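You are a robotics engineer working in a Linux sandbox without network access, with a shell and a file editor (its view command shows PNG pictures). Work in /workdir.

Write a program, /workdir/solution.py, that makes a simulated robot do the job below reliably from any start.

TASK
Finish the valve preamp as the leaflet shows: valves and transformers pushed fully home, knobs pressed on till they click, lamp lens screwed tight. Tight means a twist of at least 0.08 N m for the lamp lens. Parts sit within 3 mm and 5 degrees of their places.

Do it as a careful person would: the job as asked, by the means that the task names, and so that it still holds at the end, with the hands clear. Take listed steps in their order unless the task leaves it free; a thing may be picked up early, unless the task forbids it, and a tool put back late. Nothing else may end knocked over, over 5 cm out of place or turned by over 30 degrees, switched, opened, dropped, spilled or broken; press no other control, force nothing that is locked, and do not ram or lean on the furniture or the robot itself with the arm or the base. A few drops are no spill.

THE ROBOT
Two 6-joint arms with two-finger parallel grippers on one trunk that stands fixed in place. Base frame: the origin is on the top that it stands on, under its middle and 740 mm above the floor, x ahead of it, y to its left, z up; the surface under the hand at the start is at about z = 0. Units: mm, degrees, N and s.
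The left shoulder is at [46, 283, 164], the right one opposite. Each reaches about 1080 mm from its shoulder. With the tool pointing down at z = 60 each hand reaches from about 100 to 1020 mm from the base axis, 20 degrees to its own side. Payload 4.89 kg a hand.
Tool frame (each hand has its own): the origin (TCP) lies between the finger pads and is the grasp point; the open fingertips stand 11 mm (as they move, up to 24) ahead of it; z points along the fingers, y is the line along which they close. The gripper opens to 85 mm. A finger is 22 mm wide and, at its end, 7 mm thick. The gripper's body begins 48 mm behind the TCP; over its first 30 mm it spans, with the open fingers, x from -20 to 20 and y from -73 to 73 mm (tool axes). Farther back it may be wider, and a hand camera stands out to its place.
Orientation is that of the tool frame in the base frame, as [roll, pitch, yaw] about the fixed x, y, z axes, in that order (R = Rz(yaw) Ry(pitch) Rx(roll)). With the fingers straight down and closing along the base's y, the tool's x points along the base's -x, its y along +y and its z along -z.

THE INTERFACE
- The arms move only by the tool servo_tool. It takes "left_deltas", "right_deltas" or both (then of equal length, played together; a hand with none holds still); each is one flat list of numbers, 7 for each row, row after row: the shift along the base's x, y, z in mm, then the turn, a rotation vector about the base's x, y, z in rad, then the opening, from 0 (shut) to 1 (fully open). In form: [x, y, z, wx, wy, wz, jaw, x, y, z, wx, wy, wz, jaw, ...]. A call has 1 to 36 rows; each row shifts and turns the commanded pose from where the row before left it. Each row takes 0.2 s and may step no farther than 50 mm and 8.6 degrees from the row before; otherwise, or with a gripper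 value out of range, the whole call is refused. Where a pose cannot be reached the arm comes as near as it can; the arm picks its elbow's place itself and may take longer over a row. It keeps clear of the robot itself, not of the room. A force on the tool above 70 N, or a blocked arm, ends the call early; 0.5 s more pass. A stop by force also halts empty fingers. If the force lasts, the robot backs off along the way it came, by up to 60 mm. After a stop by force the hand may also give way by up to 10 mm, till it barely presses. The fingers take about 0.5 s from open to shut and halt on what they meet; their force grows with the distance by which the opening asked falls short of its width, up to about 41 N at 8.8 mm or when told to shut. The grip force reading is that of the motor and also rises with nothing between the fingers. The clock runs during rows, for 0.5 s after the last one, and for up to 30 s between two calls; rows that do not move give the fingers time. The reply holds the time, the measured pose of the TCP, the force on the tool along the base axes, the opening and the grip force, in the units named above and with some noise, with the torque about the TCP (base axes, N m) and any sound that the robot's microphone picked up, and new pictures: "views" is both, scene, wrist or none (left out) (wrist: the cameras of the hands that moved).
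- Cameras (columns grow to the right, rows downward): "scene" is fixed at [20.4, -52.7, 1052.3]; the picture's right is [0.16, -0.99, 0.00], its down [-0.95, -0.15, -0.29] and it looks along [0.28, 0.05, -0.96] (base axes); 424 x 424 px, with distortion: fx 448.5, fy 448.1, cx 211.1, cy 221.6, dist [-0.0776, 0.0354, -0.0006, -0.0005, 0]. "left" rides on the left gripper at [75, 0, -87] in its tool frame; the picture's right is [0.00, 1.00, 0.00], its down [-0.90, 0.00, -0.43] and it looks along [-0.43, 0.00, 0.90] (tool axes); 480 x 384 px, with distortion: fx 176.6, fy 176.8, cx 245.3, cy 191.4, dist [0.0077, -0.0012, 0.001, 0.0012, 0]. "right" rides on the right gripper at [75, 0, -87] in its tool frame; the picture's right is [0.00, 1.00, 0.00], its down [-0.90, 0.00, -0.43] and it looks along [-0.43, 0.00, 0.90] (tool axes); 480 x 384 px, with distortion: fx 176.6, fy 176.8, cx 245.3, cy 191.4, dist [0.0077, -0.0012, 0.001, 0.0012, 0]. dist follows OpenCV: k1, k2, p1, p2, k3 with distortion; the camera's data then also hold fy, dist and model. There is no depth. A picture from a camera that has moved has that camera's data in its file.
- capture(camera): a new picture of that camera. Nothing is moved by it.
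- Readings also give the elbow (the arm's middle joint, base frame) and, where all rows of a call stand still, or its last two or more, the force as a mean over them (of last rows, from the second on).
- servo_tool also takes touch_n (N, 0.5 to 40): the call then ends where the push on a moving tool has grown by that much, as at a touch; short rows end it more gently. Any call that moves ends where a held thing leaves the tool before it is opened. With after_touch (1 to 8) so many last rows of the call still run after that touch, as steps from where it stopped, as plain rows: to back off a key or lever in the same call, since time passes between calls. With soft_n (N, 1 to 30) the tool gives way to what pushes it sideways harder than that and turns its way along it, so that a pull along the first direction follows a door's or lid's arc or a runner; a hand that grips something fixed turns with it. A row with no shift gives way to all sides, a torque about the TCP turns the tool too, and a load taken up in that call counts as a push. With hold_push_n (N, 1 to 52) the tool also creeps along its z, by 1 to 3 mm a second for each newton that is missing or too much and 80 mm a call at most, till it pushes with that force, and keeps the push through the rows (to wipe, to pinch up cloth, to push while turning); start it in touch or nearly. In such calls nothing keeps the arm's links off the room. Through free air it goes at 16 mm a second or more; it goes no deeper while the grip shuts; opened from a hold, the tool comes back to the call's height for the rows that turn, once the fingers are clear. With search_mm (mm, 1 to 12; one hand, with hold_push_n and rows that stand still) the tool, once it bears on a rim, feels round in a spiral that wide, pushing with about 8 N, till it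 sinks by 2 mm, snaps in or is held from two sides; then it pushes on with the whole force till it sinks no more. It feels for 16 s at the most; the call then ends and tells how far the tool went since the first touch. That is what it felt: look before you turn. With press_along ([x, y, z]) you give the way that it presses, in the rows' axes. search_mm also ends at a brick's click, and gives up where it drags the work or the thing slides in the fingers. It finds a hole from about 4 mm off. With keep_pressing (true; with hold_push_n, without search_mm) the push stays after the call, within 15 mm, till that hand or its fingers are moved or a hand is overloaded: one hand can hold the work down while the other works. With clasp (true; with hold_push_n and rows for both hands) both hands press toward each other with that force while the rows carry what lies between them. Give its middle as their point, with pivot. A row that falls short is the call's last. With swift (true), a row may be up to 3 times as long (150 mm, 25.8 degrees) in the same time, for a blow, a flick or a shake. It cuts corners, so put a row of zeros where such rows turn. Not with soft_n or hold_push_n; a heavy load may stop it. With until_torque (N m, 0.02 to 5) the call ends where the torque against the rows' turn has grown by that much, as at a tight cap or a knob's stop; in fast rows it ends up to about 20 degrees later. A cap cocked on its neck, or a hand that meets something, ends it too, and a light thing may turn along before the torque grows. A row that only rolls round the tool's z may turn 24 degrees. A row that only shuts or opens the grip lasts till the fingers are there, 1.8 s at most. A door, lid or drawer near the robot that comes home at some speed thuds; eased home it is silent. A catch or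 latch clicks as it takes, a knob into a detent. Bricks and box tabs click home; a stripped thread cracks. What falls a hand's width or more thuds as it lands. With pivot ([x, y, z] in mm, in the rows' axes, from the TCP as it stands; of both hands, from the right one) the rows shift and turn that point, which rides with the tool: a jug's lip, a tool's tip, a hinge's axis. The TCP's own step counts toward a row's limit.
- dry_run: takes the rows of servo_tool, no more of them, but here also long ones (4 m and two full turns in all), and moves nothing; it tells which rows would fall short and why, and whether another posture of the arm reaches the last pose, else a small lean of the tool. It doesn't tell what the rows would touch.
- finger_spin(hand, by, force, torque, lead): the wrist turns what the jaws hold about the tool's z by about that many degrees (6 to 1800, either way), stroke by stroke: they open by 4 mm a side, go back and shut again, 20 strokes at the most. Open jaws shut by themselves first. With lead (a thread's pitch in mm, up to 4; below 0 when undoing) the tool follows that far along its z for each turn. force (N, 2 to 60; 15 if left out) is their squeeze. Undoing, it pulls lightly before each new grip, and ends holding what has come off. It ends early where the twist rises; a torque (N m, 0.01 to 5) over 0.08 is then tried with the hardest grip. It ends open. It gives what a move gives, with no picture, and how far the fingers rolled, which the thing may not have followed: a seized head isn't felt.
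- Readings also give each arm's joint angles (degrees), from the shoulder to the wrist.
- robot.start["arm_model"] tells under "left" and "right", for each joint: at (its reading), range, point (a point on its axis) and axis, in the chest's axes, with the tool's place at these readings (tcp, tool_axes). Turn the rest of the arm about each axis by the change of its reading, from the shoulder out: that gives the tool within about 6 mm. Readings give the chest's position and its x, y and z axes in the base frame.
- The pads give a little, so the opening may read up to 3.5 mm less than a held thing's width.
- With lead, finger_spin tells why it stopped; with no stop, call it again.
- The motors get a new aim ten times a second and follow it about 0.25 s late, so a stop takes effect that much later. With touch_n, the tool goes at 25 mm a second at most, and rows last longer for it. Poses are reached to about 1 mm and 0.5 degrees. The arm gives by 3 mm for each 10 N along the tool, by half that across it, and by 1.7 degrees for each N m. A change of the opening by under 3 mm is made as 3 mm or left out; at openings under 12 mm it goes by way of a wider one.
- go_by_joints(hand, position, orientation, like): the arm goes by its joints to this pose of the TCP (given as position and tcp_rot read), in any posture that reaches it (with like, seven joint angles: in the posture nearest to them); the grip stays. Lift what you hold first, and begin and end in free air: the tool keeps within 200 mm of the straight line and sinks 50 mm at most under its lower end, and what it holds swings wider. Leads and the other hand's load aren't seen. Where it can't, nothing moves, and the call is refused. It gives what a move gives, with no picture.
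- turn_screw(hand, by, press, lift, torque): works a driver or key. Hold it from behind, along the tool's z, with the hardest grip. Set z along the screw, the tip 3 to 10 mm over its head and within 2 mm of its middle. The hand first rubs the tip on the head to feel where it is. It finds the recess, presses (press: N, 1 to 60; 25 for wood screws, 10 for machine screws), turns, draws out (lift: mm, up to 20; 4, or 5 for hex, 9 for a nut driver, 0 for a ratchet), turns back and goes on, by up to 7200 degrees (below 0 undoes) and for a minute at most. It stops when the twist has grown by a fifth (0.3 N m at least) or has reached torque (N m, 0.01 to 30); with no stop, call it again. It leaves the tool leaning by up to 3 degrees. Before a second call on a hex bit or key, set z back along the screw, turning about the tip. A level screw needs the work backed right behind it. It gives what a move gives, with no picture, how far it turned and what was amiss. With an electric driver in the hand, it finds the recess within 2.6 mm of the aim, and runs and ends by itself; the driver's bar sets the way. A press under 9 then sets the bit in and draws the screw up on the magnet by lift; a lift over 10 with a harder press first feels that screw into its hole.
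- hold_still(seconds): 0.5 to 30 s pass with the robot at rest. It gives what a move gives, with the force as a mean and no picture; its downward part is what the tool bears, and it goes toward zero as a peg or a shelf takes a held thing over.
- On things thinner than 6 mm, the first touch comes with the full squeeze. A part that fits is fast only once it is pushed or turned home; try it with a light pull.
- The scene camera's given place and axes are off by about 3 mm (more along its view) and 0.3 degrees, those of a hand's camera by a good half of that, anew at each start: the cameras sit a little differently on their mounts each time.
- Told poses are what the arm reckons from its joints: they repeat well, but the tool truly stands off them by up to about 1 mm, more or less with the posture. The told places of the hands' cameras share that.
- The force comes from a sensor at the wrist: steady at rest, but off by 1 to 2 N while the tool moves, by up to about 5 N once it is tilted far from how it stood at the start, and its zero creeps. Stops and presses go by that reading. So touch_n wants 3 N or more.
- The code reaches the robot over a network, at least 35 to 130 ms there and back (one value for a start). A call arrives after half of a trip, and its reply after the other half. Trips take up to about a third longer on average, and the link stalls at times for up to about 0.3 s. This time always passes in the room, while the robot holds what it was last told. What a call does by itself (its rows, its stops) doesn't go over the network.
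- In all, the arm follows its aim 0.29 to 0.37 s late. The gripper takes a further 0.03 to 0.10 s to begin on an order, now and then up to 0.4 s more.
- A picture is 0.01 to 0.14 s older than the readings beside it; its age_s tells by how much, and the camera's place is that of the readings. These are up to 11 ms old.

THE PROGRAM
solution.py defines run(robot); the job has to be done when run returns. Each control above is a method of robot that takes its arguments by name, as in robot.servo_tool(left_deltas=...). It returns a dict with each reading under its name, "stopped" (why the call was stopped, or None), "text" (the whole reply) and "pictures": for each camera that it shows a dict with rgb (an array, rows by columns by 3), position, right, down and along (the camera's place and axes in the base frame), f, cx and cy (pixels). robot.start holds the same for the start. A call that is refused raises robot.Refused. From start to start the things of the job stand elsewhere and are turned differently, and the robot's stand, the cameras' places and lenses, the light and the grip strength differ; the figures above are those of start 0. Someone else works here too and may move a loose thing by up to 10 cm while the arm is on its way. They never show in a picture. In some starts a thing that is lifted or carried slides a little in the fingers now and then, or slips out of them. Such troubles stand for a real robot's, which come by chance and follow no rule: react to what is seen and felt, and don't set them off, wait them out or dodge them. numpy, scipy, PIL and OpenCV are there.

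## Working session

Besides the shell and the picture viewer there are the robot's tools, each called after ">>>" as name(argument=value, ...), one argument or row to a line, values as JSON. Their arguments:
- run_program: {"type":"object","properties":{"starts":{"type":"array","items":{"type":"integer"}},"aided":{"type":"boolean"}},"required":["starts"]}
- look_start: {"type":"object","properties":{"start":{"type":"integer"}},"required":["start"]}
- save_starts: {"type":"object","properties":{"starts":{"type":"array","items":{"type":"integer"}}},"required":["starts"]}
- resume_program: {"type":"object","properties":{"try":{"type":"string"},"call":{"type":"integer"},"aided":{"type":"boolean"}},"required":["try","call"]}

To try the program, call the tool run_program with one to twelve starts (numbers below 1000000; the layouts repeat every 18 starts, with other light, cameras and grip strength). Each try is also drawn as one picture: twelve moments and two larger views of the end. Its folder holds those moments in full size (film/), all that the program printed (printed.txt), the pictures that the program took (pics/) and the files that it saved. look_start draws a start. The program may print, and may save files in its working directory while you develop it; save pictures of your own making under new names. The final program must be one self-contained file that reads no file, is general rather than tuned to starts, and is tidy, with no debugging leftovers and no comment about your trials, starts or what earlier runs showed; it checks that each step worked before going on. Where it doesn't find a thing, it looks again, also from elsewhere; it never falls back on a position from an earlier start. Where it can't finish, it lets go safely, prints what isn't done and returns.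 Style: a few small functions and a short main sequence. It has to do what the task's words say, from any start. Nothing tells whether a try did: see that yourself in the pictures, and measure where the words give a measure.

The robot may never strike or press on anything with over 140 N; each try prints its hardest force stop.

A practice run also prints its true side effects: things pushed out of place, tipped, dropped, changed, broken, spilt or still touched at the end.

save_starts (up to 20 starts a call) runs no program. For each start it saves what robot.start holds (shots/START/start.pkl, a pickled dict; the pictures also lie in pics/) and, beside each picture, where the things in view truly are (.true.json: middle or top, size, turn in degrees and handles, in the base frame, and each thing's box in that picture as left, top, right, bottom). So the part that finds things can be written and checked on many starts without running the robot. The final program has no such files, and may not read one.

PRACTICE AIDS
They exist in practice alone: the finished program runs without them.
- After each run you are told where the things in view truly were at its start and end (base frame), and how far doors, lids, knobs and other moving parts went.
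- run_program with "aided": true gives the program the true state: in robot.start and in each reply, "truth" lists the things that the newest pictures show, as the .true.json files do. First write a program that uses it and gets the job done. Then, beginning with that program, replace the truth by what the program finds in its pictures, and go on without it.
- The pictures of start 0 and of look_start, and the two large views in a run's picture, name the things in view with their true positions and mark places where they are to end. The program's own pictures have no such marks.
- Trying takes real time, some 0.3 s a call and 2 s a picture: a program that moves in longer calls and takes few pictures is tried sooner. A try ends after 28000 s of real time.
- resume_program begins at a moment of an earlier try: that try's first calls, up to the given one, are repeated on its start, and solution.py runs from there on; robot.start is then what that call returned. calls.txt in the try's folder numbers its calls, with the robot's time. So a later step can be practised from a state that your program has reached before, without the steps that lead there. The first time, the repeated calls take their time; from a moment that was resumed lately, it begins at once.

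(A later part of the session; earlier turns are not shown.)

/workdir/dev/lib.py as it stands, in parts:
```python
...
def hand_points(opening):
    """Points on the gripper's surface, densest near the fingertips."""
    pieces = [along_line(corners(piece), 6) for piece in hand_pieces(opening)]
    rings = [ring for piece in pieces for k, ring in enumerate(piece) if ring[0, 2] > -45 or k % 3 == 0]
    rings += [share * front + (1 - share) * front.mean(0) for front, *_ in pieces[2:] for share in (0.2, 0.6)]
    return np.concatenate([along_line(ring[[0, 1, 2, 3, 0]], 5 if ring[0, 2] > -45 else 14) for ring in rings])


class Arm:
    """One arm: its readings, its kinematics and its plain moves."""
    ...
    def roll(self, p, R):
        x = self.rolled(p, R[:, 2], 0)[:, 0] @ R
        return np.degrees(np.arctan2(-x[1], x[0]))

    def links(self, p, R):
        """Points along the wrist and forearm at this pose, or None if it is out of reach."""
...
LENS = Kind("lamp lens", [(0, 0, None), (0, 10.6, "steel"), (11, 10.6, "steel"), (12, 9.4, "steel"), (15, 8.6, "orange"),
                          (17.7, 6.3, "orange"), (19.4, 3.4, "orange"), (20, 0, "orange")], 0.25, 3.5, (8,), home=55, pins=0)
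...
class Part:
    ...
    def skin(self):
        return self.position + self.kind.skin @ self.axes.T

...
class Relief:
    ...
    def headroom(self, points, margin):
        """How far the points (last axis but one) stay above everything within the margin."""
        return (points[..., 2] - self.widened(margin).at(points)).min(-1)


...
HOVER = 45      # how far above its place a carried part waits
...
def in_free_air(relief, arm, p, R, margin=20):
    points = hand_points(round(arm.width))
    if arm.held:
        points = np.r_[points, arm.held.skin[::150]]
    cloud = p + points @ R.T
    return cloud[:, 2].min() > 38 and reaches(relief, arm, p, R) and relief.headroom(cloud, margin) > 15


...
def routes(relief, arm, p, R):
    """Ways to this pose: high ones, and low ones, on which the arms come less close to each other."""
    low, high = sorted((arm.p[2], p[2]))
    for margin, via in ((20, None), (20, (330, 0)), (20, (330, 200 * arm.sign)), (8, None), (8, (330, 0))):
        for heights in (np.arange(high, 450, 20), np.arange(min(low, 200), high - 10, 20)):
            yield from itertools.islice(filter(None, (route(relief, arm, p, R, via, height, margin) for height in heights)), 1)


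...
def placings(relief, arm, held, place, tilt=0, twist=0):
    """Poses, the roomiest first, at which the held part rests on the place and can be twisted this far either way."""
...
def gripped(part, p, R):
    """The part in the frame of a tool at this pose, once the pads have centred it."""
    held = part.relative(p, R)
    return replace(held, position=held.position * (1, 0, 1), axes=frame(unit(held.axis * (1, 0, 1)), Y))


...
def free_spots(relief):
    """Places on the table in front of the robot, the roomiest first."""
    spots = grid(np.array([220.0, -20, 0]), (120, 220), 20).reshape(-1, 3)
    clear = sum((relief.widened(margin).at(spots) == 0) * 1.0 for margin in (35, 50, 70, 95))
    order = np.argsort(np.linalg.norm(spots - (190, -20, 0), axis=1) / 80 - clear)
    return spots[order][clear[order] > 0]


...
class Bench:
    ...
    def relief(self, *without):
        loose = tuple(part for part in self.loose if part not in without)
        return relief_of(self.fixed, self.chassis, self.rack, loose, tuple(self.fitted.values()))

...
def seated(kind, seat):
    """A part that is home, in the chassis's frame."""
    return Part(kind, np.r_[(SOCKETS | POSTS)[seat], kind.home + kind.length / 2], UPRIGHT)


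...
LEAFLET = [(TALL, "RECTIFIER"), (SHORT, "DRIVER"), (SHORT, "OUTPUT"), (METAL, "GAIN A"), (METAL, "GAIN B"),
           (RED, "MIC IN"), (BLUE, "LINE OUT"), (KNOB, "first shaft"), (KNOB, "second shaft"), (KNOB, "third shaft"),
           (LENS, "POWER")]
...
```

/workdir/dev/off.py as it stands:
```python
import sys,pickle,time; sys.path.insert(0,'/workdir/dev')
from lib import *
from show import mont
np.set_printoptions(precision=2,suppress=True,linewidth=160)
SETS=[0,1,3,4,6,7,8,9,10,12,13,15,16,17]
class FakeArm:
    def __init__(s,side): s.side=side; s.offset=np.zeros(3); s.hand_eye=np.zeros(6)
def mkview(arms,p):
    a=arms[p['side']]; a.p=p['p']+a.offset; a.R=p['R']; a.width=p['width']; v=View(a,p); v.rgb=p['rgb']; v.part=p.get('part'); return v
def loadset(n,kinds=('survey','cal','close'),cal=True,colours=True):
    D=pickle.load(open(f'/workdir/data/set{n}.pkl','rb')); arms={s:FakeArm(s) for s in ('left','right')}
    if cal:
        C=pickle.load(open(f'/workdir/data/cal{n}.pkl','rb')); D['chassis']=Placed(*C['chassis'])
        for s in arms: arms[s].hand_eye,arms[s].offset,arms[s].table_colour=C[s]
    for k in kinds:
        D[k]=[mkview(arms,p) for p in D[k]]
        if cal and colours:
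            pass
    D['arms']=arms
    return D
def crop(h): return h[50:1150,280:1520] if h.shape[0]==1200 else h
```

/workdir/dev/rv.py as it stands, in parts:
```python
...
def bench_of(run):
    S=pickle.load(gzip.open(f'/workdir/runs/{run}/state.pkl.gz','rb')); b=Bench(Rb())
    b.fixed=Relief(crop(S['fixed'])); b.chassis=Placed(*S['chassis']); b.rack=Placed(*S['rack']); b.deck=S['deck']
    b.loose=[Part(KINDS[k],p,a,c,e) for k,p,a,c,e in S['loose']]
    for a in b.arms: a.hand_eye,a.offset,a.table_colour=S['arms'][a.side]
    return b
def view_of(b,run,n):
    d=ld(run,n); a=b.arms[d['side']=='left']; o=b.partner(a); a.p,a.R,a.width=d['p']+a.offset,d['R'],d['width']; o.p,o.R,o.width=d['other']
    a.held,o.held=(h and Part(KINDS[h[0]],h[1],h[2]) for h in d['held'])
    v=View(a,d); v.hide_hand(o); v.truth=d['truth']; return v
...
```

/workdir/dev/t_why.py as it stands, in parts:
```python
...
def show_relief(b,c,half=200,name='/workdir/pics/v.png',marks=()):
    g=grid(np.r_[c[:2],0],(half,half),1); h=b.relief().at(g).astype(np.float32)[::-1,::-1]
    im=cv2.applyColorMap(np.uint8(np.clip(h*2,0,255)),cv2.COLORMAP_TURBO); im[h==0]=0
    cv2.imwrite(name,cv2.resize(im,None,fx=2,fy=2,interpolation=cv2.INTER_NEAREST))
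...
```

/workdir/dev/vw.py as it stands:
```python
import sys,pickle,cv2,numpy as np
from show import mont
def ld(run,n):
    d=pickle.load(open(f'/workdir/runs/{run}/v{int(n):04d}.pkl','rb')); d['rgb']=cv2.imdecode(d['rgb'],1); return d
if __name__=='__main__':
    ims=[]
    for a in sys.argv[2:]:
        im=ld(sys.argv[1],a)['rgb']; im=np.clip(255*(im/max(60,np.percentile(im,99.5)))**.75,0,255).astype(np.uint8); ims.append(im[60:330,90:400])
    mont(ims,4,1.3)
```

```bash
cd /workdir; cat src/40_shapes.py src/50_bench.py; cat dev/log.py; ls dev
```

```text
# ---------------------------------------------------------------- shapes and how they are found

@dataclass
class Shape:
    """Points on a thing's surface, with their normals, areas, materials and, on edges, the edges' directions."""
    points: np.ndarray
    normals: np.ndarray
    areas: np.ndarray
    materials: np.ndarray
    edges: np.ndarray
    curved: np.ndarray

    @staticmethod
    def of(samples):
        return Shape(*[np.array(column) for column in zip(*samples)])


def lathe(profile, spacing):
    """The shape that a profile of (height, radius, material up to there) makes round its axis."""
    samples = []
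    middle = profile[-1][0] / 2
    steps = np.diff([point[:2] for point in profile], axis=0)
    sharp = [True] + [angle(a, b) > 35 or p[2] != q[2] for a, b, p, q in zip(steps, steps[1:], profile[1:], profile[2:])] + [True]
    for k, (rise, flare) in enumerate(steps):
        length, material = np.hypot(rise, flare), profile[k + 1][2]
        count = int(length / spacing) + 1
        rings = [((n + 0.5) / count, False) for n in range(count)]
        rings += [(end, True) for end in (0, 1) if sharp[k + end] and material != "pins" and spacing < 5]
        for t, is_edge in rings:
            height, radius = profile[k][0] + t * rise, profile[k][1] + t * flare
            around = int(2 * np.pi * radius / spacing) + 1
            for out in heading((np.arange(around) + t * count / 2) * 360 / around) if radius > 1 else ():
                samples.append((radius * out + (height - middle) * Z, (rise * out - flare * Z) / length,
                                0 if is_edge else length / count * 2 * np.pi * radius / around, MATERIAL_INDEX[material],
                                np.cross(Z, out) * is_edge, not is_edge and rise > 0 and material != "pins"))
    return Shape.of(samples)


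def panels(faces, lines, spacing):
    """The shape made of flat faces (corner, two sides, material) with edges along the given lines."""
    samples = []
    for corner, first, second, material in faces:
        normal = np.cross(first, second)
        shares = [(np.arange(n) + 0.5) / n for n in (int(np.linalg.norm(side) / spacing) + 1 for side in (first, second))]
        area = np.linalg.norm(normal) / len(shares[0]) / len(shares[1])
        samples += [(corner + a * first + b * second, unit(normal), area, MATERIAL_INDEX[material], 0 * Z, False)
                    for a, b in itertools.product(*shares)]
    for line in lines:
        line = along_line(np.array(line, float), spacing / 2)
        samples += [((p + q) / 2, Z, 0, 0, unit(q - p), False) for p, q in zip(line, line[1:])]
    return Shape.of(samples)


def colour_match(shape, positions, axes, views):
    """For each pose, how well every material of the shape shows where it should (0 to 1)."""
    on = shape.areas > 0
    materials = shape.materials[on]
    members = (materials[:, None] == np.unique(materials)) * shape.areas[on, None]
    points = (positions[:, None] + shape.points[on] @ axes.transpose(0, 2, 1)).astype(np.float32)
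    agreed, seen = np.zeros((2, len(positions), members.shape[1]))
    for view in views:
        steepness = view.steepness(positions) if len(views) > 6 else np.ones(len(positions))
        near = np.flatnonzero(steepness > 0.75)
        u, v = np.clip(view.project(points[near]) + 0.5, 0, np.subtract(view.clear.shape[::-1], 1)).astype(int).T
        toward = np.einsum("pi,pij->pj", unit(view.origin - positions[near]), axes[near])
        weights = np.maximum(toward @ shape.normals[on].T, 0) * view.clear[v.T, u.T] * steepness[near, None] ** 6
        agreed[near] += weights * view.shows[v.T, u.T, materials] @ members / 255
        seen[near] += weights @ members
    shares = np.sqrt(seen) + 1e-9
    return np.exp((shares * np.log(0.03 + agreed / (seen + 0.02 * members.sum(0)))).sum(1) / shares.sum(1))


def outline(shape, position, axes, view):
    """Pairs of points, in the shape's frame, just either side of the edges that this view shows."""
    sight = (view.origin - position) @ axes - shape.points
    facing = (unit(sight) * shape.normals).sum(1)
    rim = shape.curved & (np.abs(facing) < 0.11)
    shown = rim | (shape.edges.any(1) & (facing > 0.1))
    across = np.where(rim[:, None], shape.normals, np.cross(shape.edges, sight))[shown]
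    across = unit(across) * 1.2 * np.linalg.norm(sight[shown], axis=1, keepdims=True) / view.lens[0, 0]
    pairs = np.stack([shape.points[shown] + across, shape.points[shown] - across])
    return pairs[:, view.sample(view.clear, position + pairs @ axes.T).min(0) > 0.99] if shown.any() else pairs


def edge_match(outlines, positions, axes, views):
    """For each pose, how strongly the pictures change across its edges (0 to 1)."""
    strengths = [np.zeros((len(positions), 20))]
    for pairs, view in zip(outlines, views):
        if pairs.size:
            outer, inner = (view.sample(view.log, positions[:, None] + side @ axes.transpose(0, 2, 1)) for side in pairs)
            change = np.linalg.norm((outer - inner) @ CHROMA * (1, 2, 1.5), axis=-1)
            strengths.append(change / (change + 0.3))
    return np.concatenate(strengths, 1).mean(1)


def nearest(views, point, count=5):
    """The views that show this point best."""
    def merit(view):
        return view.sample(view.clear, point[None, None])[0, 0] * view.steepness(point) ** 2 / np.linalg.norm(view.origin - point)
    return sorted((view for view in views if merit(view) > 0), key=merit, reverse=True)[:count]


def refine(shape, position, axes, views, spread, rounds=12):
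    """Fit a pose to the views; the spread holds the likely errors along and about the pose's own axes."""
    random = np.random.default_rng(0)
    root = np.diag(np.array(spread, float))
    for k in range(rounds):
        steps = random.standard_normal((120, 6)) @ root
        steps[0] = 0
        positions = position + steps[:, :3] @ axes.T
        turned = axes @ Rotation.from_rotvec(np.radians(steps[:, 3:])).as_matrix()
        colours = colour_match(shape, positions, turned, views)
        edges = edge_match([outline(shape, position, axes, view) for view in views], positions, turned, views)
        best = np.argsort(-(edges + colours * (0.5 if k < rounds / 2 else 0.2)))[:15]
        mean = steps[best].mean(0)
        position, axes = position + axes @ mean[:3], axes @ Rotation.from_rotvec(np.radians(mean[3:])).as_matrix()
        root = np.linalg.qr(np.vstack([0.45 * root, 0.22 * (steps[best] - mean), 0.4 * mean]), "r")
    return position, axes, colours[best[0]], edges[best[0]]


def search(shape, positions, axes, views, count, apart):
    """The few poses, well apart from each other, at which the shape's colours match best."""
    scores = np.concatenate([colour_match(shape, positions[k:k + 500], axes[k:k + 500], views)
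                             for k in range(0, len(positions), 500)] + [np.zeros(0)])
    found = []
    while len(found) < count and scores.max(initial=0) > 0.12:
        k = scores.argmax()
        found.append((positions[k], axes[k]))
        scores[(np.linalg.norm(positions - positions[k], axis=1) < apart) & ((axes * axes[k]).sum((1, 2)) > 1.6)] = 0
    return found


@dataclass(eq=False)
class Kind:
    """A kind of part. All heights are measured from its foot."""
    name: str
    profile: list
    faintest: float      # the lowest score at which it counts as seen
    hold: float          # how far down the fingertips reach when they take it from above
    sides: tuple         # where it may be taken from the side, best first
    home: float = 38     # the height of its foot over the table when it is home
    pins: float = 14

    def __post_init__(self):
        heights, radii = np.array([point[:2] for point in self.profile], float).T
        self.length, self.radius = heights[-1], radii.max()
        self.rough, self.fine = lathe(self.profile, min(9, self.length / 4)), lathe(self.profile, min(3, self.length / 10))
        self.section = along_line(np.c_[heights, radii], 0.7)
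        self.skin = np.concatenate([radius * heading(np.arange(0, 360, 2.0)) + (height - self.length / 2) * Z
                                    for height, radius in self.section])

    def width(self, low, high):
        return 2 * self.section[(self.section[:, 0] >= low) & (self.section[:, 0] <= high), 1].max()


def plug(base, base_top):
    return [(0, 0, None), (0, 4, "pins"), (3, 9.5, "pins"), (14, 9.5, "pins"), (14, 15.8, base), (base_top, 15.8, base)]


def glass(*points):
    return [(height, radius, "glass") for height, radius in points]


def transformer(colour, length):
    return plug("black", 19.5) + [(19.5, 17, colour), (31.5, 17, colour), (36.5, 17.3, "steel"), (length - 1, 17, colour), (length, 0, colour)]


TALL = Kind("tall glass valve", plug("brown", 32) + glass((32, 14.6), (54, 19.2), (62, 20.6), (68, 21.2), (74, 20.4), (92, 14.4),
                                                          (103, 13.2), (108, 11), (111, 6), (112, 0)), 0.17, 56,
            (24, 20, 66, 60, 72, 10))
SHORT = Kind("short glass valve", plug("cream", 32) + glass((32, 14.4), (66, 14.4), (75, 12.9), (79.5, 10.7), (83, 6), (84, 0)),
             0.19, 44, (25, 20, 30, 46, 52, 58, 64, 16, 10))
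METAL = Kind("metal valve", plug("bakelite", 32) + [(32, 14.7, "steel"), (36.5, 14.7, "steel"), (36.5, 12.7, "steel"),
                                                    (65, 12.7, "black"), (66, 0, "black")], 0.24, 40,
             (25, 20, 30, 16, 50, 56, 62, 10, 68))
RED = Kind("red transformer", transformer("red", 58), 0.27, 32, (32, 26, 38, 21, 44, 50, 55, 13, 61))
BLUE = Kind("blue transformer", transformer("blue", 68), 0.3, 38, (34, 28, 40, 22, 46, 52, 58, 64, 13, 71))
KNOB = Kind("knob", [(0, 0, None), (0, 3, "bakelite"), (0, 13.3, "ribs"), (1.5, 13.3, "cream"), (3.5, 10.8, "cream"), (19.5, 10.4, "ribs"),
                     (20, 0, "cream")], 0.21, 5.5, (12,), home=54.5, pins=0)
LENS = Kind("lamp lens", [(0, 0, None), (0, 10.6, "steel"), (11, 10.6, "steel"), (12, 9.4, "steel"), (15, 8.6, "orange"),
                          (17.7, 6.3, "orange"), (19.4, 3.4, "orange"), (20, 0, "orange")], 0.25, 3.5, (8,), home=55, pins=0)
KIT = {BLUE: 1, RED: 1, TALL: 1, SHORT: 2, METAL: 2, LENS: 1, KNOB: 3}      # the most distinctive first


@dataclass(eq=False)
class Part:
    """A part, the pose of its middle, and how well its colours and edges were seen there."""
    kind: Kind
    position: np.ndarray
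    axes: np.ndarray
    colour: float = 0.0
    edge: float = 0.0
    inspected: bool = False      # it has been looked at from close by
    doubted: bool = False        # a last look before grasping it did not show it clearly
    balked: tuple = ()           # the grasps that have failed on it

    @property
    def score(self):
        return self.edge * self.colour ** 0.4 * (1.35 if self.kind.pins and self.standing else 1)      # upright, it shows less

    @property
    def seen(self):
        return self.colour > 0.17 and self.edge > 0.27 and self.score > self.kind.faintest

    @property
    def axis(self):
        return self.axes[:, 2]

    @property
    def standing(self):
        return abs(self.axis[2]) > 0.75

    @property
    def skin(self):
        return self.position + self.kind.skin @ self.axes.T

    def at(self, height):
        return self.position + (height - self.kind.length / 2) * self.axis

    def moved(self, p, R=np.eye(3)):
        return replace(self, position=p + R @ self.position, axes=R @ self.axes)

    def relative(self, p, R):
        return self.moved(-p @ R, R.T)


# ---------------------------------------------------------------- the bench

RACK_HOLES = np.array([(-29, 0, 20)] + [(x, y, 20) for x in (33, 95) for y in (-60, 0, 60)], float)


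def flat(x0, x1, y0, y1, z, material=None):
    return np.array([x0, y0, z], float), (x1 - x0) * X, (y1 - y0) * Y, material


def border(face):
    corner, first, second, _ = face
    return [corner, corner + first, corner + first + second, corner + second, corner]


RACK_FACES = [flat(-60, 125, -95, 95, 20, "rack"), flat(-125, -60, -95, 95, 4, "rack")]
STAND_FACE = (np.array([-97.3, -210, 2]), np.array([152.0, 0, 263]), 420 * Y, "paper")
RACK = panels(RACK_FACES + [flat(-145, -130, -95, 95, 0, "table"), flat(135, 150, -95, 95, 0, "table"),
                            flat(-125, 125, 105, 120, 0, "table"), flat(-125, 125, -120, -105, 0, "table")],
              [border(face) for face in RACK_FACES] + [hole + 11 * heading(np.arange(0, 361, 15.0)) for hole in RACK_HOLES], 20)
STAND = panels([STAND_FACE, flat(-125, -101, -210, 210, 0, "table"), flat(-96, 0, 215, 240, 0, "table"),
                flat(-96, 0, -240, -215, 0, "table")], [border(STAND_FACE)], 24)


def every_pose(places, axes):
    return np.repeat(places, len(axes), 0), np.tile(axes, (len(places), 1, 1))


def settle_on_table(shape, position, axes, views, spread):
    """Fit the place of something that stands level; give the score of the fit and the place."""
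    position, axes, colour, edge = refine(shape, position, axes, views, (spread, spread, 0, 0, 0, spread / 3))
    return colour * edge, Placed(position, np.degrees(np.arctan2(axes[1, 0], axes[0, 0])))


def find_furniture(shape, views, middle, half, yaws, count, apart):
    """The best few places, in this area, of something that stands on the table."""
    poses = every_pose(grid(np.r_[middle, 0], half, 20).reshape(-1, 3), np.array([turn(Z, yaw) for yaw in yaws]))
    fits = [settle_on_table(shape, position, axes, nearest(views, position - 60 * X, 8), 9)
            for position, axes in search(shape, *poses, views, count, apart)]
    return sorted(fits, key=lambda fit: -fit[0])


def find_rack(views):
    for score, rack in find_furniture(RACK, views, (380, 0), (200, 300), range(0, 360, 15), 8, 30):
        if score > 0.2:
            return rack
    raise Setback("the rack was not found")


def find_stands(views):
    return [stand for score, stand in find_furniture(STAND, views, (650, -150), (150, 500), range(-30, 31, 10), 3, 300)[:2]
            if score > 0.25]


def sheet(face):
    """Points less than a millimetre apart on a flat face."""
    corner, first, second, _ = face
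    a, b = (np.linspace(0 * side, side, int(np.linalg.norm(side[:2]) / 0.7) + 2) for side in (first, second))
    return (corner + a[:, None] + b).reshape(-1, 3).astype(np.float32)


def sheets(*faces):
    return np.concatenate([sheet(face) for face in faces])


CHASSIS_TOPS = sheets(flat(-92, 92, -149, 149, SOCKET_TOP), flat(-92, 92, -157, -148, 54), flat(-92, 92, 148, 157, 54),
                      flat(22, 88, 72, 143, 104), *[flat(x - 4, x + 4, y - 4, y + 4, 67) for x, y in POSTS.values()])
RACK_TOPS = sheets(*RACK_FACES)
STAND_TOPS = sheets(STAND_FACE, flat(54, 260, -210, 210, 265))
ROBOT_TOPS = sheets(flat(-150, 72, -32, 32, 100), flat(-48, 48, -48, 48, 40), flat(-100, -15, -25, 25, 1100),
                    flat(-25, 145, 335, 505, 190), flat(-25, 145, -505, -335, 190))


class Relief:
    """The height of everything on the bench, one cell a millimetre."""
    CORNER, SIZE = np.array([-200, -620]), np.array([1100, 1240])

    def __init__(self, heights):
        self.heights = heights.astype(np.float16, copy=False)
        self.wider = {}

    def cells(self, points):
        return tuple(np.moveaxis(np.clip(points[..., :2] - self.CORNER + 0.5, 0, self.SIZE - 1).astype(int), -1, 0))

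    def at(self, points):
        return self.heights[self.cells(points)]

    def plus(self, *clouds):
        heights = self.heights.astype(np.float32)
        for points in clouds:
            np.maximum.at(heights, self.cells(points), points[:, 2].astype(np.float32))
        return Relief(heights)

    def widened(self, margin):
        if margin not in self.wider:
            disc = np.linalg.norm(grid(0, (margin, margin), 1), axis=-1) <= (margin + 0.3 if margin < 12 else np.inf)
            self.wider[margin] = Relief(cv2.dilate(self.heights.astype(np.float32), disc.astype(np.uint8)))
        return self.wider[margin]

    def headroom(self, points, margin):
        """How far the points (last axis but one) stay above everything within the margin."""
        return (points[..., 2] - self.widened(margin).at(points)).min(-1)


UPRIGHT, INVERTED = np.eye(3), turn(X, 180)
LYING = np.array([frame(heading(h), Z) for h in np.arange(0.0, 360, 15)])


def fit_part(kind, position, axes, views, spread):
    """Fit a part to the views that show it best. Only a lying plug may tilt; a metal valve is tried both ways round."""
    if abs(axes[2, 2]) > 0.95:
        starts, spread = [axes], (spread, spread, 0, 0, 0, 0)
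    elif kind.pins:
        starts, spread = [axes] + [axes @ turn(Y, 180)] * (kind is METAL), (spread,) * 3 + (2 * spread, 2 * spread, 0)
    else:
        starts, spread = [axes], (spread, 0, spread, 0, 5 * spread, 0)
    fits = [Part(kind, *refine(kind.fine, position, start, nearest(views, position), spread)) for start in starts]
    return max(fits, key=lambda part: part.score)


def any_way_up(part, views, ground):
    """A knob or the lens in the attitude that fits best, since it may have toppled."""
    kind = part.kind
    attitudes = {KNOB: [UPRIGHT, INVERTED, *LYING[::3] @ turn(X, 8)], LENS: [UPRIGHT, *LYING[::3]]}.get(kind, [])
    fits = [fit_part(kind, np.r_[part.position[:2], ground.at(part.position) - (kind.skin @ axes[2]).min()], axes, views, 2.5)
            for axes in attitudes]
    return max([part] + fits, key=lambda fit: fit.edge * fit.colour ** 0.2)


def racked_parts(views, rack):
    """The plugs that stand in the rack's holes."""
    found = []
    for hole in rack.at(RACK_HOLES):
        fits = [Part(kind, *refine(kind.fine, hole + (kind.length / 2 - kind.pins) * Z, UPRIGHT, nearest(views, hole + 30 * Z, 6),
                                   (0,) * 6, rounds=1)) for kind in (TALL, SHORT, METAL, RED, BLUE)]
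        best = max(fits, key=lambda part: part.colour * part.edge)
        if best.edge > 0.33 and best.colour > 0.2:
            found.append(best)
    return found


def loose_parts(kind, views, ground, taken, middle, half, count, dropped):
    """The likeliest parts of this kind that rest on the ground in this area."""
    places = grid(np.r_[middle[:2], 0], half, 8 if kind.pins else 4)
    places[..., 2] = ground.at(places)
    evidence, weights = 0, 1e-9
    for view in views:
        weight = view.sample(view.clear, places) * view.steepness(places) ** 12
        shows = view.shows[..., np.unique(kind.rough.materials)].max(-1) / np.float32(255)
        evidence, weights = evidence + weight * view.sample(shows, places + kind.radius * Z), weights + weight
    places = places[(evidence / weights > 0.4) & (taken.widened(5).at(places) == 0)]
    attitudes = [*LYING] + [INVERTED] * (dropped and kind in (METAL, RED, BLUE)) if kind.pins else [UPRIGHT]
    positions, axes = every_pose(places, np.array(attitudes))
    positions[:, 2] += np.where(np.abs(axes[:, 2, 2]) > 0.5, kind.length / 2, 17)
    fits = [fit_part(kind, *pose, views, 4) for pose in search(kind.rough, positions, axes, views, count, 25)]
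    return [part for part in fits if not 0.4 < abs(part.axis[2]) < 0.95 and part.skin[:, 2].min() > -6]


def other_things(views, known):
    """Points on top of whatever else hides the table, carved out of the space that the known things leave."""
    floor = grid(np.array([380.0, 0, 0]), (380, 520), 2)
    heights, rising = np.zeros(floor.shape[:2], np.float32), True
    for level in range(12, 116, 8):
        free, looks = 0, 0
        for view in views:
            table, weight = view.clear * view.shows[..., MATERIAL_INDEX["table"]] / 255, view.steepness(floor) ** 4
            free = free + weight * view.sample(table, floor + level * Z)
            looks = looks + weight * view.sample(view.clear, floor + level * Z)
        filled = (free < 0.15 * looks) & (looks > 0.3)
        rising = filled & (rising | (level <= 36))
        heights[rising] = level + 4
    heights[known.widened(4).at(floor) > 0] = 0
    solid = cv2.morphologyEx((heights > 0).astype(np.uint8), cv2.MORPH_OPEN, cv2.getStructuringElement(cv2.MORPH_ELLIPSE, (8, 8)))
    tops = (floor + heights[..., None] * Z)[solid > 0]
    return np.concatenate([tops + corner for corner in (0 * Z, X, Y, X + Y)])
import time, gzip, traceback, resource
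LOG=open('log.txt','w'); DRY=open('dry.txt','w'); T0=time.time(); NOW={'t':0,'n':0,'truth':[],'pics':[]}
def L(*a): print('%4d %4d'%(NOW['n'],NOW['t']),*a,file=LOG,flush=True)
def v(x,d=1): return '('+' '.join(f'{a:.{d}f}' for a in np.ravel(x))+')'
def tru(part):
    c=[t for t in NOW['truth'] if t.get('centre') and t['name'].split()[-1] in ('valve','module','knob','lens')]
    if not c: return ''
    t=min(c,key=lambda t:np.linalg.norm(part.position-t['centre'])); return f"err{v(part.position-t['centre'])} tilt{t.get('tilt')}"
def foot(sd,r):
    a=BENCH[0].arms[sd=='left']
    return (r[sd+'_position']+a.offset+a.R@a.held.at(0))[2]-BENCH[0].chassis.position[2] if a.held else 0
class Spy:
    def __init__(s,r): s.r=r; s.start=r.start; s.Refused=r.Refused
    def __getattr__(s,k):
        def f(**kw):
            r=getattr(s.r,k)(**kw); NOW['n']+=1; NOW['t']=r.get('time_s',NOW['t'])
            if k=='capture': NOW['truth']=r.get('truth',[])
            extra=[l for l in r['text'].split('\n') if not l.startswith(('left','right','chest','time_s','stops so far','hardest press'))]
            if k=='dry_run':
                bad='every row is in reach' not in r['text']; NOW['dry']=NOW.get('dry',0)+bad
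                if bad: print(NOW['n'],r['text'][:150].replace('\n',' '),file=DRY,flush=True)
            elif NOW.get('dips') is not None and 'touch_n' in kw: NOW['dips'].append(r[list(kw)[0].split('_')[0]+'_position'][2]-NOW['p'][2])
            elif k!='capture' and (extra or 'hold_push_n' in kw):
                sd=kw.get('hand') or list(kw)[0].split('_')[0]
                L('  ',sd[0],v(r[sd+'_position']),'F',v(r[sd+'_contact_force']),'w',r[sd+'_width'],'P%s'%kw.get('hold_push_n',''),('foot %.1f'%foot(sd,r)),' / '.join(extra).replace("; the commanded pose now lies on the row's line, as far along as the tool got",'').replace('the force on the tool changed by as much as was asked','touch').replace('; the commanded pose is now the measured one','')[:230])
            return r
        return f
def wrap(owner,name,pre=None,post=None):
    f=owner[name] if isinstance(owner,dict) else getattr(owner,name)
    def g(*a,**k):
        if pre: pre(*a,**k)
        r=f(*a,**k)
        if post: post(r,*a,**k)
        return r
    owner.__setitem__(name,g) if isinstance(owner,dict) else setattr(owner,name,g)
G=globals()
def state(b):
    P=lambda p:(p.kind.name,p.position,p.axes,p.colour,p.edge)
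    return dict(chassis=(b.chassis.position,b.chassis.yaw),rack=(b.rack.position,b.rack.yaw),fixed=b.fixed.heights.astype(np.float16),deck=b.deck,
        loose=[P(p) for p in b.loose],fitted={},arms={a.side:(a.hand_eye,a.offset,a.table_colour) for a in b.arms})
def p_(p): return f"{p.kind.name[:5]}{v(p.position,0)} ax{v(p.axis,2)} c{p.colour:.2f} e{p.edge:.2f}"
def stock(r,b,views):
    L('stock chassis',v(b.chassis.position),round(b.chassis.yaw,2),'rack',v(b.rack.position),'off',v(b.arms[1].offset),len(b.loose),'; '.join(p.kind.name[:3]+v(p.position,0) for p in b.loose))
    pickle.dump(state(b),gzip.open('state.pkl.gz','wb'))
wrap(Bench,'take_stock',post=stock)
wrap(Bench,'inspect',post=lambda r,b,a,p:L('inspect',a.side[0],p_(b.loose[-1]),'moved',v(b.loose[-1].position-p.position),tru(b.loose[-1])))
_vi=View.__init__
def vi(s,arm,pic):
    _vi(s,arm,pic)
    if arm.table_colour is not None and SAVE:
        s.n=NOW['n']; o=BENCH[0].partner(arm)
        pickle.dump(dict(pic,rgb=cv2.imencode('.png',pic['rgb'])[1],p=arm.p-arm.offset,R=arm.R,width=arm.width,side=arm.side,other=(o.p,o.R,o.width),truth=NOW['truth'],
            held=[h and (h.kind.name,h.position,h.axes) for h in (arm.held,o.held)],fitted=len(BENCH[0].fitted)),open(f"v{NOW['n']:04d}.pkl",'wb'))
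View.__init__=vi; BENCH=[]; SAVE=True
wrap(Bench,'__init__',post=lambda r,b,robot:BENCH.append(b))
def way_(b,w):
    g=w.grasp; L('WAY',w.arm.side[0],p_(w.part),f"room{g.room(b.relief(w.part))} lean{angle(g.R[:,2],-Z):.0f} at{(g.p-w.part.at(0))@w.part.axis:.0f} open{g.opening:.0f}",'fin '+w.finisher.side[0] if w.finisher else 'carry' if w.shift is None else 'slide'+v(w.shift,0))
wrap(G,'close_in',pre=way_,post=lambda r,b,w:L(' last look',v(r),'c%.2f e%.2f'%NOW['fit'][2:],tru(w.part)))
wrap(G,'refine',post=lambda r,*a,**k:NOW.update(fit=r))
wrap(G,'take',post=lambda r,a,p,g:L(' take',a.side[0],'w',a.width,'of',round(g.width,1),'miss',v(a.p-g.p),'F',v(a.force),'held',v(a.held.position),v(a.held.axis,2)))
def fh0(rel,a,p,R):
    BENCH[0].picture(a); NOW['dips']=[]; NOW['p']=p; L(' seat',a.side[0],'roll %d'%a.roll(p,R),'w',a.width,tru(a.held.moved(a.p,a.R)))
def fh1(r,rel,a,p,R): L(' hole at',v(a.p-p),'tool',v((a.p-p)@R),'dips',len(NOW['dips']),v(NOW['dips'][-9:])); NOW['dips']=None
wrap(G,'find_hole',pre=fh0,post=fh1)
wrap(G,'put_down',post=lambda r,b,a:L(' put down',p_(b.loose[-1])))
wrap(G,'match_deck',post=lambda r,*a:NOW.update(deck=r[0]))
wrap(Bench,'chassis_in',post=lambda r,b,views:L(' chassis',len(views),'score %.2f'%NOW['deck'],r and (v(r.position-b.chassis.position),'gap %.1f'%r.gap(b.chassis))))
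wrap(G,'fit_home',post=lambda r,b,a,s:L(' HOME',''))
wrap(G,'fetch',pre=lambda b,k,s:L('=====',k.name,s,'real %d'%(time.time()-T0),'dry',NOW.get('dry'),'MB',resource.getrusage(resource.RUSAGE_SELF).ru_maxrss//1024,'cpu %d'%time.process_time()))
wrap(G,'any_way_up',post=lambda r,p,v_,g:None if p.kind.pins else L(' any way',p_(r)))
wrap(G,'recover',pre=lambda b:L('RECOVER'))
_si=Setback.__init__
def si(s,m): _si(s,m); L('!!! SETBACK',m,v(NOW['dips']) if NOW.get('dips') else ''); NOW['dips']=None
Setback.__init__=si
_run=run
def run(robot):
    try: _run(Spy(robot))
    except Exception: L(traceback.format_exc()); raise
    L('end real %d'%(time.time()-T0))
ba.py
ba0.pkl
base.py
cam.py
det.sh
e1.py
e2.py
e20.py
e3.py
e4.py
e5.py
e6.py
e7.py
e8.py
e9.py
e_lens.py
e_stuck.py
exp_head.py
he0.pkl
lib.py
log.py
mosaic.py
off.py
rv.py
setmat.py
show.py
sm.sh
src_ctx6
src_ctx7
stress.py
stress_tail.py
sub.py
t.py
t1.py
t_bad.py
t_cal.py
t_dbg.py
t_det.py
t_dry.py
t_first.py
t_fit.py
t_furn.py
t_hold.py
t_hover.py
t_hull.py
t_insp.py
t_inv.py
t_last.py
t_mat.py
t_mem.py
t_plan.py
t_prof.py
t_rand.py
t_re.py
t_rel.py
t_state.py
t_stats.py
t_stuck.py
t_top.py
t_track.py
t_up.py
t_why.py
t_x.py
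tmp_exp.py
vw.py
```

```bash
cd /workdir; cat dev/rv.py dev/t_why.py dev/t_re.py; tail -25 runs/041_start97/calls.txt | cut -c1-250
```

```text
from off import *
from vw import ld
import gzip,glob
KINDS={k.name:k for k in KIT}
class Rb: start=pickle.load(open('/workdir/shots/0/start.pkl','rb'))
def bench_of(run):
    S=pickle.load(gzip.open(f'/workdir/runs/{run}/state.pkl.gz','rb')); b=Bench(Rb())
    b.fixed=Relief(crop(S['fixed'])); b.chassis=Placed(*S['chassis']); b.rack=Placed(*S['rack']); b.deck=S['deck']
    b.loose=[Part(KINDS[k],p,a,c,e) for k,p,a,c,e in S['loose']]
    for a in b.arms: a.hand_eye,a.offset,a.table_colour=S['arms'][a.side]
    return b
def view_of(b,run,n):
    d=ld(run,n); a=b.arms[d['side']=='left']; o=b.partner(a); a.p,a.R,a.width=d['p']+a.offset,d['R'],d['width']; o.p,o.R,o.width=d['other']
    a.held,o.held=(h and Part(KINDS[h[0]],h[1],h[2]) for h in d['held'])
    v=View(a,d); v.hide_hand(o); v.truth=d['truth']; return v
def numbers(run): return [int(f[-8:-4]) for f in sorted(glob.glob(f'/workdir/runs/{run}/v*.pkl'))]
import json
from PIL import Image
def first_sweep(b,run):
    V=[]
    for f in sorted(glob.glob(f'/workdir/runs/{run}/pics/*.png'))[3:27]:
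        d=json.load(open(f[:-3]+'json')); d['rgb']=np.array(Image.open(f).convert('RGB')); a=b.arms['left' in f.split('/')[-1]]; o=b.partner(a)
        al,dn=np.array(d['along']),np.array(d['down']); z=unit(0.903*al-0.43*dn); a.R=frame(z,np.array(d['right'])); a.p=d['position']-a.R@CAMERA_MOUNT+a.offset; a.width=85
        o.p,o.R=o.rest; v=View(a,d); v.hide_hand(o); v.rgb=d['rgb']; V.append(v)
    return V
from rv import *
import lib
Arm.can_follow=lambda s,poses,then=(): True
def show_relief(b,c,half=200,name='/workdir/pics/v.png',marks=()):
    g=grid(np.r_[c[:2],0],(half,half),1); h=b.relief().at(g).astype(np.float32)[::-1,::-1]
    im=cv2.applyColorMap(np.uint8(np.clip(h*2,0,255)),cv2.COLORMAP_TURBO); im[h==0]=0
    cv2.imwrite(name,cv2.resize(im,None,fx=2,fy=2,interpolation=cv2.INTER_NEAREST))
if __name__=='__main__':
    run=sys.argv[1]; b=bench_of(run); c=np.array([float(sys.argv[2]),float(sys.argv[3]),0]); nf=int(sys.argv[4])
    for kind,seat in LEAFLET[:nf]:
        b.fitted[seat]=seated(kind,seat); b.loose.remove(max((p for p in b.loose if p.kind is kind),key=lambda p:np.linalg.norm(p.position-c)))
    for a in b.arms: a.p,a.R=a.rest
    for p in b.loose: print(p.kind.name,p.position,p.axis,round(p.colour,2),round(p.edge,2))
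    part=min(b.loose,key=lambda p:np.linalg.norm(p.position-c)); rel=b.relief(part)
    print('grasps',[len(grasps(rel,part,l)) for l in (3,2,1)],'holds',len([h for h in straddles(part) if fits(rel,h.p,h.R,h.opening,2)]),'drags',len(drags(rel,part,True)),len(drags(rel,part,False)))
    print('blockers',[o.kind.name for o in blockers(b,part)])
    w=next(ways(b,part.kind,b.arms),None); print(w and (w.arm.side,w.part.position,w.shift,w.finisher))
    show_relief(b,c)
from rv import *
import lib
# re-survey offline: run, last call of the sweep, number fitted
run,last,nf=sys.argv[1],int(sys.argv[2]),int(sys.argv[3])
b=bench_of(run); al=numbers(run); k=al.index(last); V=[view_of(b,run,m) for m in al[k-23:k+1]]
b.fitted={s:seated(kd,s) for kd,s in LEAFLET[:nf]}; b.astray={KNOB,LENS}
b.find_chassis(V); c=Bench.candidates
def cc(s,kind,*a):
    r=c(s,kind,*a); print(kind.name,[(p.position.round().tolist(),p.axis.round(1).tolist(),round(p.colour,2),round(p.edge,2),round(p.score,2)) for p in r]); return r
Bench.candidates=cc; t=time.time(); b.take_stock(V); print(time.time()-t,[(p.kind.name,p.position.round()) for p in b.loose])
3080 6037.4 s dry_run
3081 6040.7 s servo_tool
3082 6040.8 s capture
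3083 6040.9 s dry_run
3084 6046.4 s servo_tool
3085 6046.4 s capture
3086 6047.3 s dry_run
3087 6055.2 s servo_tool
3088 6056.8 s servo_tool
3089 6057.3 s dry_run
3090 6058.6 s servo_tool
3091 6059.7 s servo_tool
3092 6059.8 s dry_run
3093 6066.3 s servo_tool
3094 6067.6 s servo_tool
3095 6069.0 s servo_tool
3096 6070.4 s servo_tool
3097 6070.5 s capture
3098 6073.6 s servo_tool
3099 6074.7 s servo_tool
3100 6075.8 s servo_tool
3101 6078.1 s servo_tool
3102 6087.0 s dry_run
3103 6094.9 s servo_tool
3104 6100.4 s servo_tool
```

```bash
cd /workdir; grep -n -B12 -A12 "can't bring" runs/041_start95/log.txt | cut -c1-200 | head -60; grep -c "can't bring" runs/0{3[3-9],40}*/log.txt | grep -v ":0"
```

```text
180-1134 2238    r (239.3 359.1 98.7) F (1.1 0.7 0.4) w 0.0 P foot 0.0 stopped in row 10 (right hand): touch
181-1135 2241    r (239.6 359.7 97.2) F (-1.8 -7.0 31.5) w 0.0 P32 foot 0.0 heard: snap
182-1136 2242  HOME 
183-1136 2242 ===== knob second shaft real 2722 dry 37 MB 322 cpu 247
184-1164 2280  any way knob(63 168 10) ax(0.00 0.00 1.00) c0.70 e0.41
185-1164 2280  any way knob(63 168 10) ax(0.00 0.00 1.00) c0.70 e0.41
186-1164 2280 inspect l knob(63 168 10) ax(0.00 0.00 1.00) c0.70 e0.41 moved (0.4 -0.6 0.0) err(-0.9 -0.4 0.0) tilt0
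187-1168 2302 WAY l knob(63 168 10) ax(0.00 0.00 1.00) c0.70 e0.41 room8 lean0 at30 open35 fin l
188-1177 2322  last look (-0.1 -0.3 0.0) c0.30 e0.27 err(-0.9 -0.4 0.0) tilt0
189-1180 2327  take l w 20.5 of 21.5 miss (-0.4 0.1 -0.8) F (0.8 1.0 -0.7) held (0.0 0.0 19.0) (-0.01 -0.00 -1.00)
190-1184 2336  chassis 1 score 0.44 ('(0.9 -2.9 0.0)', 'gap 3.2')
191-1195 2366  chassis 4 score 0.46 ('(0.2 -1.0 0.0)', 'gap 1.4')
192:1202 2366 !!! SETBACK the left arm can't bring the knob to its place 
193-1202 2366 RECOVER
194-1204 2375    l (106.5 160.4 163.9) F (0.6 1.1 -1.1) w 32.3 P foot 0.0 heard: thud
195-1204 2375 INJECTED DROP knob (107 159 144) (-0.01 0.00 1.00)
196-1208 2379 !!! SETBACK the knob was dropped on purpose 
197-1208 2379 RECOVER
198-1291 2494  chassis 24 score 0.53 ('(-0.1 -0.1 0.0)', 'gap 0.6')
199-1291 2494  any way knob(116 160 10) ax(0.00 0.00 1.00) c0.65 e0.39
200-1291 2494  any way knob(197 383 12) ax(-0.99 -0.03 -0.14) c0.35 e0.35
201-1291 2494  any way knob(197 335 12) ax(-1.00 0.01 -0.10) c0.32 e0.34
202-1291 2494  any way knob(197 382 13) ax(-0.99 -0.02 -0.10) c0.34 e0.35
203-1291 2494  any way knob(685 -68 12) ax(-0.96 0.26 -0.13) c0.36 e0.34
204-1291 2494  any way knob(687 -127 11) ax(-0.97 -0.22 -0.12) c0.36 e0.24
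```

```bash
cd /workdir; cat > dev/t_97.py <<'E'
from rv import *
from t_why import show_relief
import lib
Arm.can_follow=lambda s,poses,then=(): True
run='041_start97'; b=bench_of(run); v=view_of(b,run,3097)
b.fitted={s:seated(kd,s) for kd,s in LEAFLET[:10]}
a=b.arms[0]; print(a.p,a.R.round(2),a.roll(a.p,a.R),[(p.kind.name,p.position) for p in b.loose])
b.arms[1].p,b.arms[1].R=b.arms[1].rest
lens=b.loose.pop()
a.p=a.p+ (LENS.length-LENS.hold+20)*a.R[:,2]; a.width=20.4; a.held=gripped(lens,a.p,a.R); a.p=a.p+41*Z
rel=b.relief()
print(a.p,a.held.position,a.held.axis)
spots=free_spots(rel)[:40:4]; print(spots)
print([len(placings(rel,a,a.held,s,0)) for s in spots])
for h in range(40,460,20):
    p=np.r_[a.p[:2],h]; l=a.links(p,a.R)
    pts=np.r_[hand_points(20),a.held.skin[::150]]; cloud=p+pts@a.R.T
    print(h, cloud[:,2].min().round(), l is not None and (rel.headroom(l,50).round(), np.linalg.norm(np.r_[l,[p-120*a.R[:,2]]][:,None]-a.shunned,axis=-1).min().round()), rel.headroom(cloud,20).round(), rel.headroom(cloud,8).round())
for s in spots[:3]:
  for p,R in placings(rel,a,a.held,s,0)[:4]:
    print(p.round(),round(a.roll(p,R)),R[:,2].round(2),[in_free_air(rel,a,np.r_[p[:2],h],R) for h in (60,100,150,200,250,300)], len(list(routes(rel,a,p+HOVER*Z,R))))
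show_relief(b,np.array([380,50,0]),300)
E
cd dev; python t_97.py
```

```text
[498.3 106.5  59.4] [[-0.43  0.87 -0.25]
 [ 0.75  0.5   0.43]
 [ 0.5  -0.01 -0.87]] 88.385092262327 [('lamp lens', array([483.22, 129.42,  10.  ])), ('knob', array([279.79, 210.79,  61.66]))]
[489.06 122.11  68.73] [173.47  -0.    61.45] [ 0.5  -0.   -0.87]
[[ 160.  -20.    0.]
 [ 160.   20.    0.]
 [ 120. -160.    0.]
 [ 100. -160.    0.]
 [ 180.   80.    0.]
 [ 100. -180.    0.]
 [ 140.  160.    0.]
 [ 180.  100.    0.]
 [ 100.  160.    0.]
 [ 160. -140.    0.]]
[0, 0, 0, 0, 0, 0, 0, 0, 0, 0]
40 13.0 (np.float64(138.0), np.float64(622.0)) -80.0 -41.0
60 33.0 (np.float64(158.0), np.float64(621.0)) -60.0 -21.0
80 53.0 (np.float64(178.0), np.float64(620.0)) -40.0 -1.0
100 73.0 (np.float64(198.0), np.float64(618.0)) -20.0 19.0
120 93.0 (np.float64(218.0), np.float64(618.0)) 0.0 39.0
140 113.0 (np.float64(238.0), np.float64(616.0)) 20.0 59.0
160 133.0 (np.float64(258.0), np.float64(615.0)) 40.0 79.0
180 153.0 (np.float64(278.0), np.float64(614.0)) 60.0 99.0
200 173.0 (np.float64(298.0), np.float64(613.0)) 80.0 119.0
220 193.0 (np.float64(318.0), np.float64(611.0)) 100.0 139.0
240 213.0 (np.float64(338.0), np.float64(610.0)) 120.0 159.0
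260 233.0 (np.float64(358.0), np.float64(609.0)) 140.0 179.0
280 253.0 (np.float64(378.0), np.float64(608.0)) 160.0 199.0
300 273.0 (np.float64(370.0), np.float64(606.0)) 180.0 219.0
320 293.0 (np.float64(370.0), np.float64(605.0)) 200.0 239.0
340 313.0 (np.float64(371.0), np.float64(604.0)) 220.0 259.0
360 333.0 (np.float64(371.0), np.float64(603.0)) 240.0 279.0
380 353.0 (np.float64(370.0), np.float64(602.0)) 260.0 299.0
400 373.0 (np.float64(370.0), np.float64(601.0)) 280.0 319.0
420 393.0 (np.float64(509.0), np.float64(599.0)) 300.0 339.0
440 413.0 (np.float64(510.0), np.float64(598.0)) 320.0 359.0
```

```bash
cd /workdir/dev; sed -i 's/lens=b.loose.pop()/lens=b.loose[0]; b.loose=[]; lens.position=np.array([484.1,130.,10])/' t_97.py; python t_97.py | grep -v "np.float"
```

```text
[498.3 106.5  59.4] [[-0.43  0.87 -0.25]
 [ 0.75  0.5   0.43]
 [ 0.5  -0.01 -0.87]] 88.385092262327 [('lamp lens', array([483.22, 129.42,  10.  ])), ('knob', array([279.79, 210.79,  61.66]))]
[489.06 122.11  68.73] [-0.73 -0.   20.01] [ 0.5  -0.   -0.87]
[[ 160.  -20.    0.]
 [ 160.   20.    0.]
 [ 120. -160.    0.]
 [ 100. -160.    0.]
 [ 180.   80.    0.]
 [ 100. -180.    0.]
 [ 140.  160.    0.]
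 [ 180.  100.    0.]
 [ 100.  160.    0.]
 [ 160. -140.    0.]]
[12, 14, 13, 12, 19, 12, 14, 17, 14, 16]
[165. -12.  28.] -2 [-0.25 -0.43 -0.87] [np.False_, np.True_, np.True_, np.True_, np.True_, np.True_] 5
[167. -13.  28.] 8 [-0.35 -0.35 -0.87] [np.False_, np.True_, np.True_, np.True_, np.True_, np.True_] 5
[162. -11.  28.] -12 [-0.13 -0.48 -0.87] [np.False_, np.True_, np.True_, np.True_, np.True_, np.True_] 5
[168. -15.  28.] 18 [-0.43 -0.25 -0.87] [np.False_, np.True_, np.True_, np.True_, np.True_, np.True_] 5
[165.  28.  28.] 0 [-0.25 -0.43 -0.87] [np.False_, np.True_, np.True_, np.True_, np.True_, np.True_] 5
[167.  27.  28.] 10 [-0.35 -0.35 -0.87] [np.False_, np.True_, np.True_, np.True_, np.True_, np.True_] 5
[162.  29.  28.] -10 [-0.13 -0.48 -0.87] [np.False_, np.True_, np.True_, np.True_, np.True_, np.True_] 5
[168.  25.  28.] 20 [-0.43 -0.25 -0.87] [np.False_, np.True_, np.True_, np.True_, np.True_, np.True_] 5
[ 127. -153.   28.] 1 [-0.35 -0.35 -0.87] [np.False_, np.True_, np.True_, np.True_, np.True_, np.True_] 5
[ 125. -152.   28.] -7 [-0.25 -0.43 -0.87] [np.False_, np.True_, np.True_, np.True_, np.True_, np.True_] 5
[ 128. -155.   28.] 9 [-0.43 -0.25 -0.87] [np.False_, np.True_, np.True_, np.True_, np.True_, np.True_] 5
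[ 122. -151.   28.] -16 [-0.13 -0.48 -0.87] [np.False_, np.True_, np.True_, np.True_, np.True_, np.True_] 5
```

```bash
cd /workdir; grep -n "put down\|SETBACK\|INJECTED\|=====\|WAY" runs/041_start94/log.txt | cut -c1-170 | tail -70 | head -56
```

```text
391:1897 3978 WAY l knob(122 94 12) ax(-0.51 -0.85 -0.12) c0.39 e0.41 room8 lean8 at15 open35 carry
395:1956 4027  put down knob(140 160 13) ax(0.71 -0.70 0.00) c0.39 e0.41
396:1960 4041 WAY l knob(160 -21 12) ax(-0.39 -0.91 -0.13) c0.37 e0.41 room8 lean8 at15 open35 carry
400:1979 4085  put down knob(160 -20 13) ax(0.50 -0.86 -0.00) c0.37 e0.41
409:1996 4141 WAY r knob(141 159 10) ax(0.71 -0.70 -0.09) c0.35 e0.39 room8 lean6 at15 open35 carry
413:2012 4177  put down knob(140 -160 10) ax(0.71 0.71 -0.00) c0.35 e0.39
424:2030 4234 WAY r knob(160 -21 9) ax(0.50 -0.86 -0.12) c0.38 e0.37 room8 lean37 at26 open35 carry
427:2043 4259 INJECTED DROP knob (161 -20 26) (0.50 -0.86 -0.12)
428:2047 4263 !!! SETBACK the knob was dropped on purpose 
437:2126 4365 ===== knob second shaft real 5984 dry 45 MB 323 cpu 748
453:2153 4466 !!! SETBACK the knob is not where it was 
464:2229 4580 ===== knob second shaft real 6318 dry 45 MB 323 cpu 827
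482:2259 4697 WAY l knob(139 -160 12) ax(0.68 0.72 -0.14) c0.39 e0.38 room8 lean38 at26 open35 carry
486:2276 4741  put down knob(160 -19 35) ax(-0.00 -0.00 1.00) c0.39 e0.38
496:2305 4819 WAY r knob(206 -29 10) ax(0.00 0.00 1.00) c0.71 e0.40 room8 lean0 at30 open35 fin r
499:2317 4839 INJECTED DROP knob (206 -29 25) (-0.00 0.00 1.00)
500:2321 4844 !!! SETBACK the knob was dropped on purpose 
510:2401 4950 ===== knob second shaft real 6883 dry 45 MB 323 cpu 915
514:2419 5020 WAY r knob(208 -28 10) ax(0.00 0.00 1.00) c0.72 e0.40 room8 lean0 at30 open35 fin r
517:2431 5042 INJECTED DROP knob (208 -28 51) (-0.00 0.01 1.00)
518:2435 5046 !!! SETBACK the knob was dropped on purpose 
528:2513 5150 ===== knob second shaft real 7196 dry 45 MB 323 cpu 964
532:2531 5221 WAY r knob(204 -30 10) ax(0.00 0.00 1.00) c0.71 e0.40 room8 lean0 at30 open35 fin r
535:2545 5247 INJECTED DROP knob (265 174 112) (0.01 0.00 1.00)
536:2549 5251 !!! SETBACK the knob was dropped on purpose 
545:2627 5354 ===== knob second shaft real 7500 dry 45 MB 323 cpu 1003
558:2658 5469 WAY r knob(131 157 10) ax(0.00 -0.00 -1.00) c0.27 e0.51 room8 lean30 at-8 open41 carry
562:2675 5509  put down knob(161 -20 37) ax(-0.26 -0.97 -0.00) c0.27 e0.51
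569:2692 5554 WAY r knob(181 -1 10) ax(0.00 0.00 1.00) c0.73 e0.38 room8 lean0 at30 open35 fin r
572:2704 5574 !!! SETBACK the knob did not come into the right hand 
574:2704 5574 ===== knob second shaft real 7805 dry 45 MB 323 cpu 1046
578:2723 5613 WAY r knob(181 -1 10) ax(0.00 0.00 1.00) c0.72 e0.40 room8 lean0 at30 open35 fin r
581:2735 5634 INJECTED DROP knob (182 -1 51) (0.00 -0.00 1.00)
582:2739 5638 !!! SETBACK the knob was dropped on purpose 
592:2816 5738 ===== knob second shaft real 8075 dry 45 MB 323 cpu 1092
596:2834 5810 WAY r knob(175 1 10) ax(0.00 0.00 1.00) c0.73 e0.40 room8 lean0 at30 open35 carry
599:2846 5830 INJECTED DROP knob (175 0 45) (-0.01 0.00 1.00)
600:2850 5834 !!! SETBACK the knob was dropped on purpose 
609:2927 5934 ===== knob second shaft real 8376 dry 45 MB 323 cpu 1136
613:2945 6008 WAY r knob(176 1 10) ax(0.00 0.00 1.00) c0.73 e0.40 room8 lean0 at30 open35 fin r
624:2979 6075 ===== knob third shaft real 8596 dry 45 MB 323 cpu 1145
634:2997 6128 !!! SETBACK there is no way to get at a knob 
643:3073 6228 ===== knob third shaft real 8861 dry 45 MB 323 cpu 1206
652:3088 6289 !!! SETBACK the knob is not where it was 
661:3164 6408 ===== knob third shaft real 9138 dry 45 MB 323 cpu 1268
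670:3181 6484 !!! SETBACK there is no way to get at a knob 
679:3257 6584 ===== knob third shaft real 9391 dry 45 MB 323 cpu 1326
686:3273 6650 !!! SETBACK the knob is not where it was 
695:3348 6760 ===== knob third shaft real 9700 dry 45 MB 323 cpu 1383
704:3364 6824 !!! SETBACK the knob is not where it was 
713:3439 6938 ===== knob third shaft real 10012 dry 45 MB 323 cpu 1439
723:3457 7022 WAY r knob(158 -23 10) ax(0.00 0.00 1.00) c0.60 e0.32 room8 lean0 at30 open35 fin r
725:3468 7042 !!! SETBACK the knob did not come into the right hand 
727:3468 7042 ===== knob third shaft real 10160 dry 45 MB 323 cpu 1459
736:3484 7066 !!! SETBACK the knob is not where it was 
745:3559 7177 ===== knob third shaft real 10383 dry 45 MB 323 cpu 1512
```

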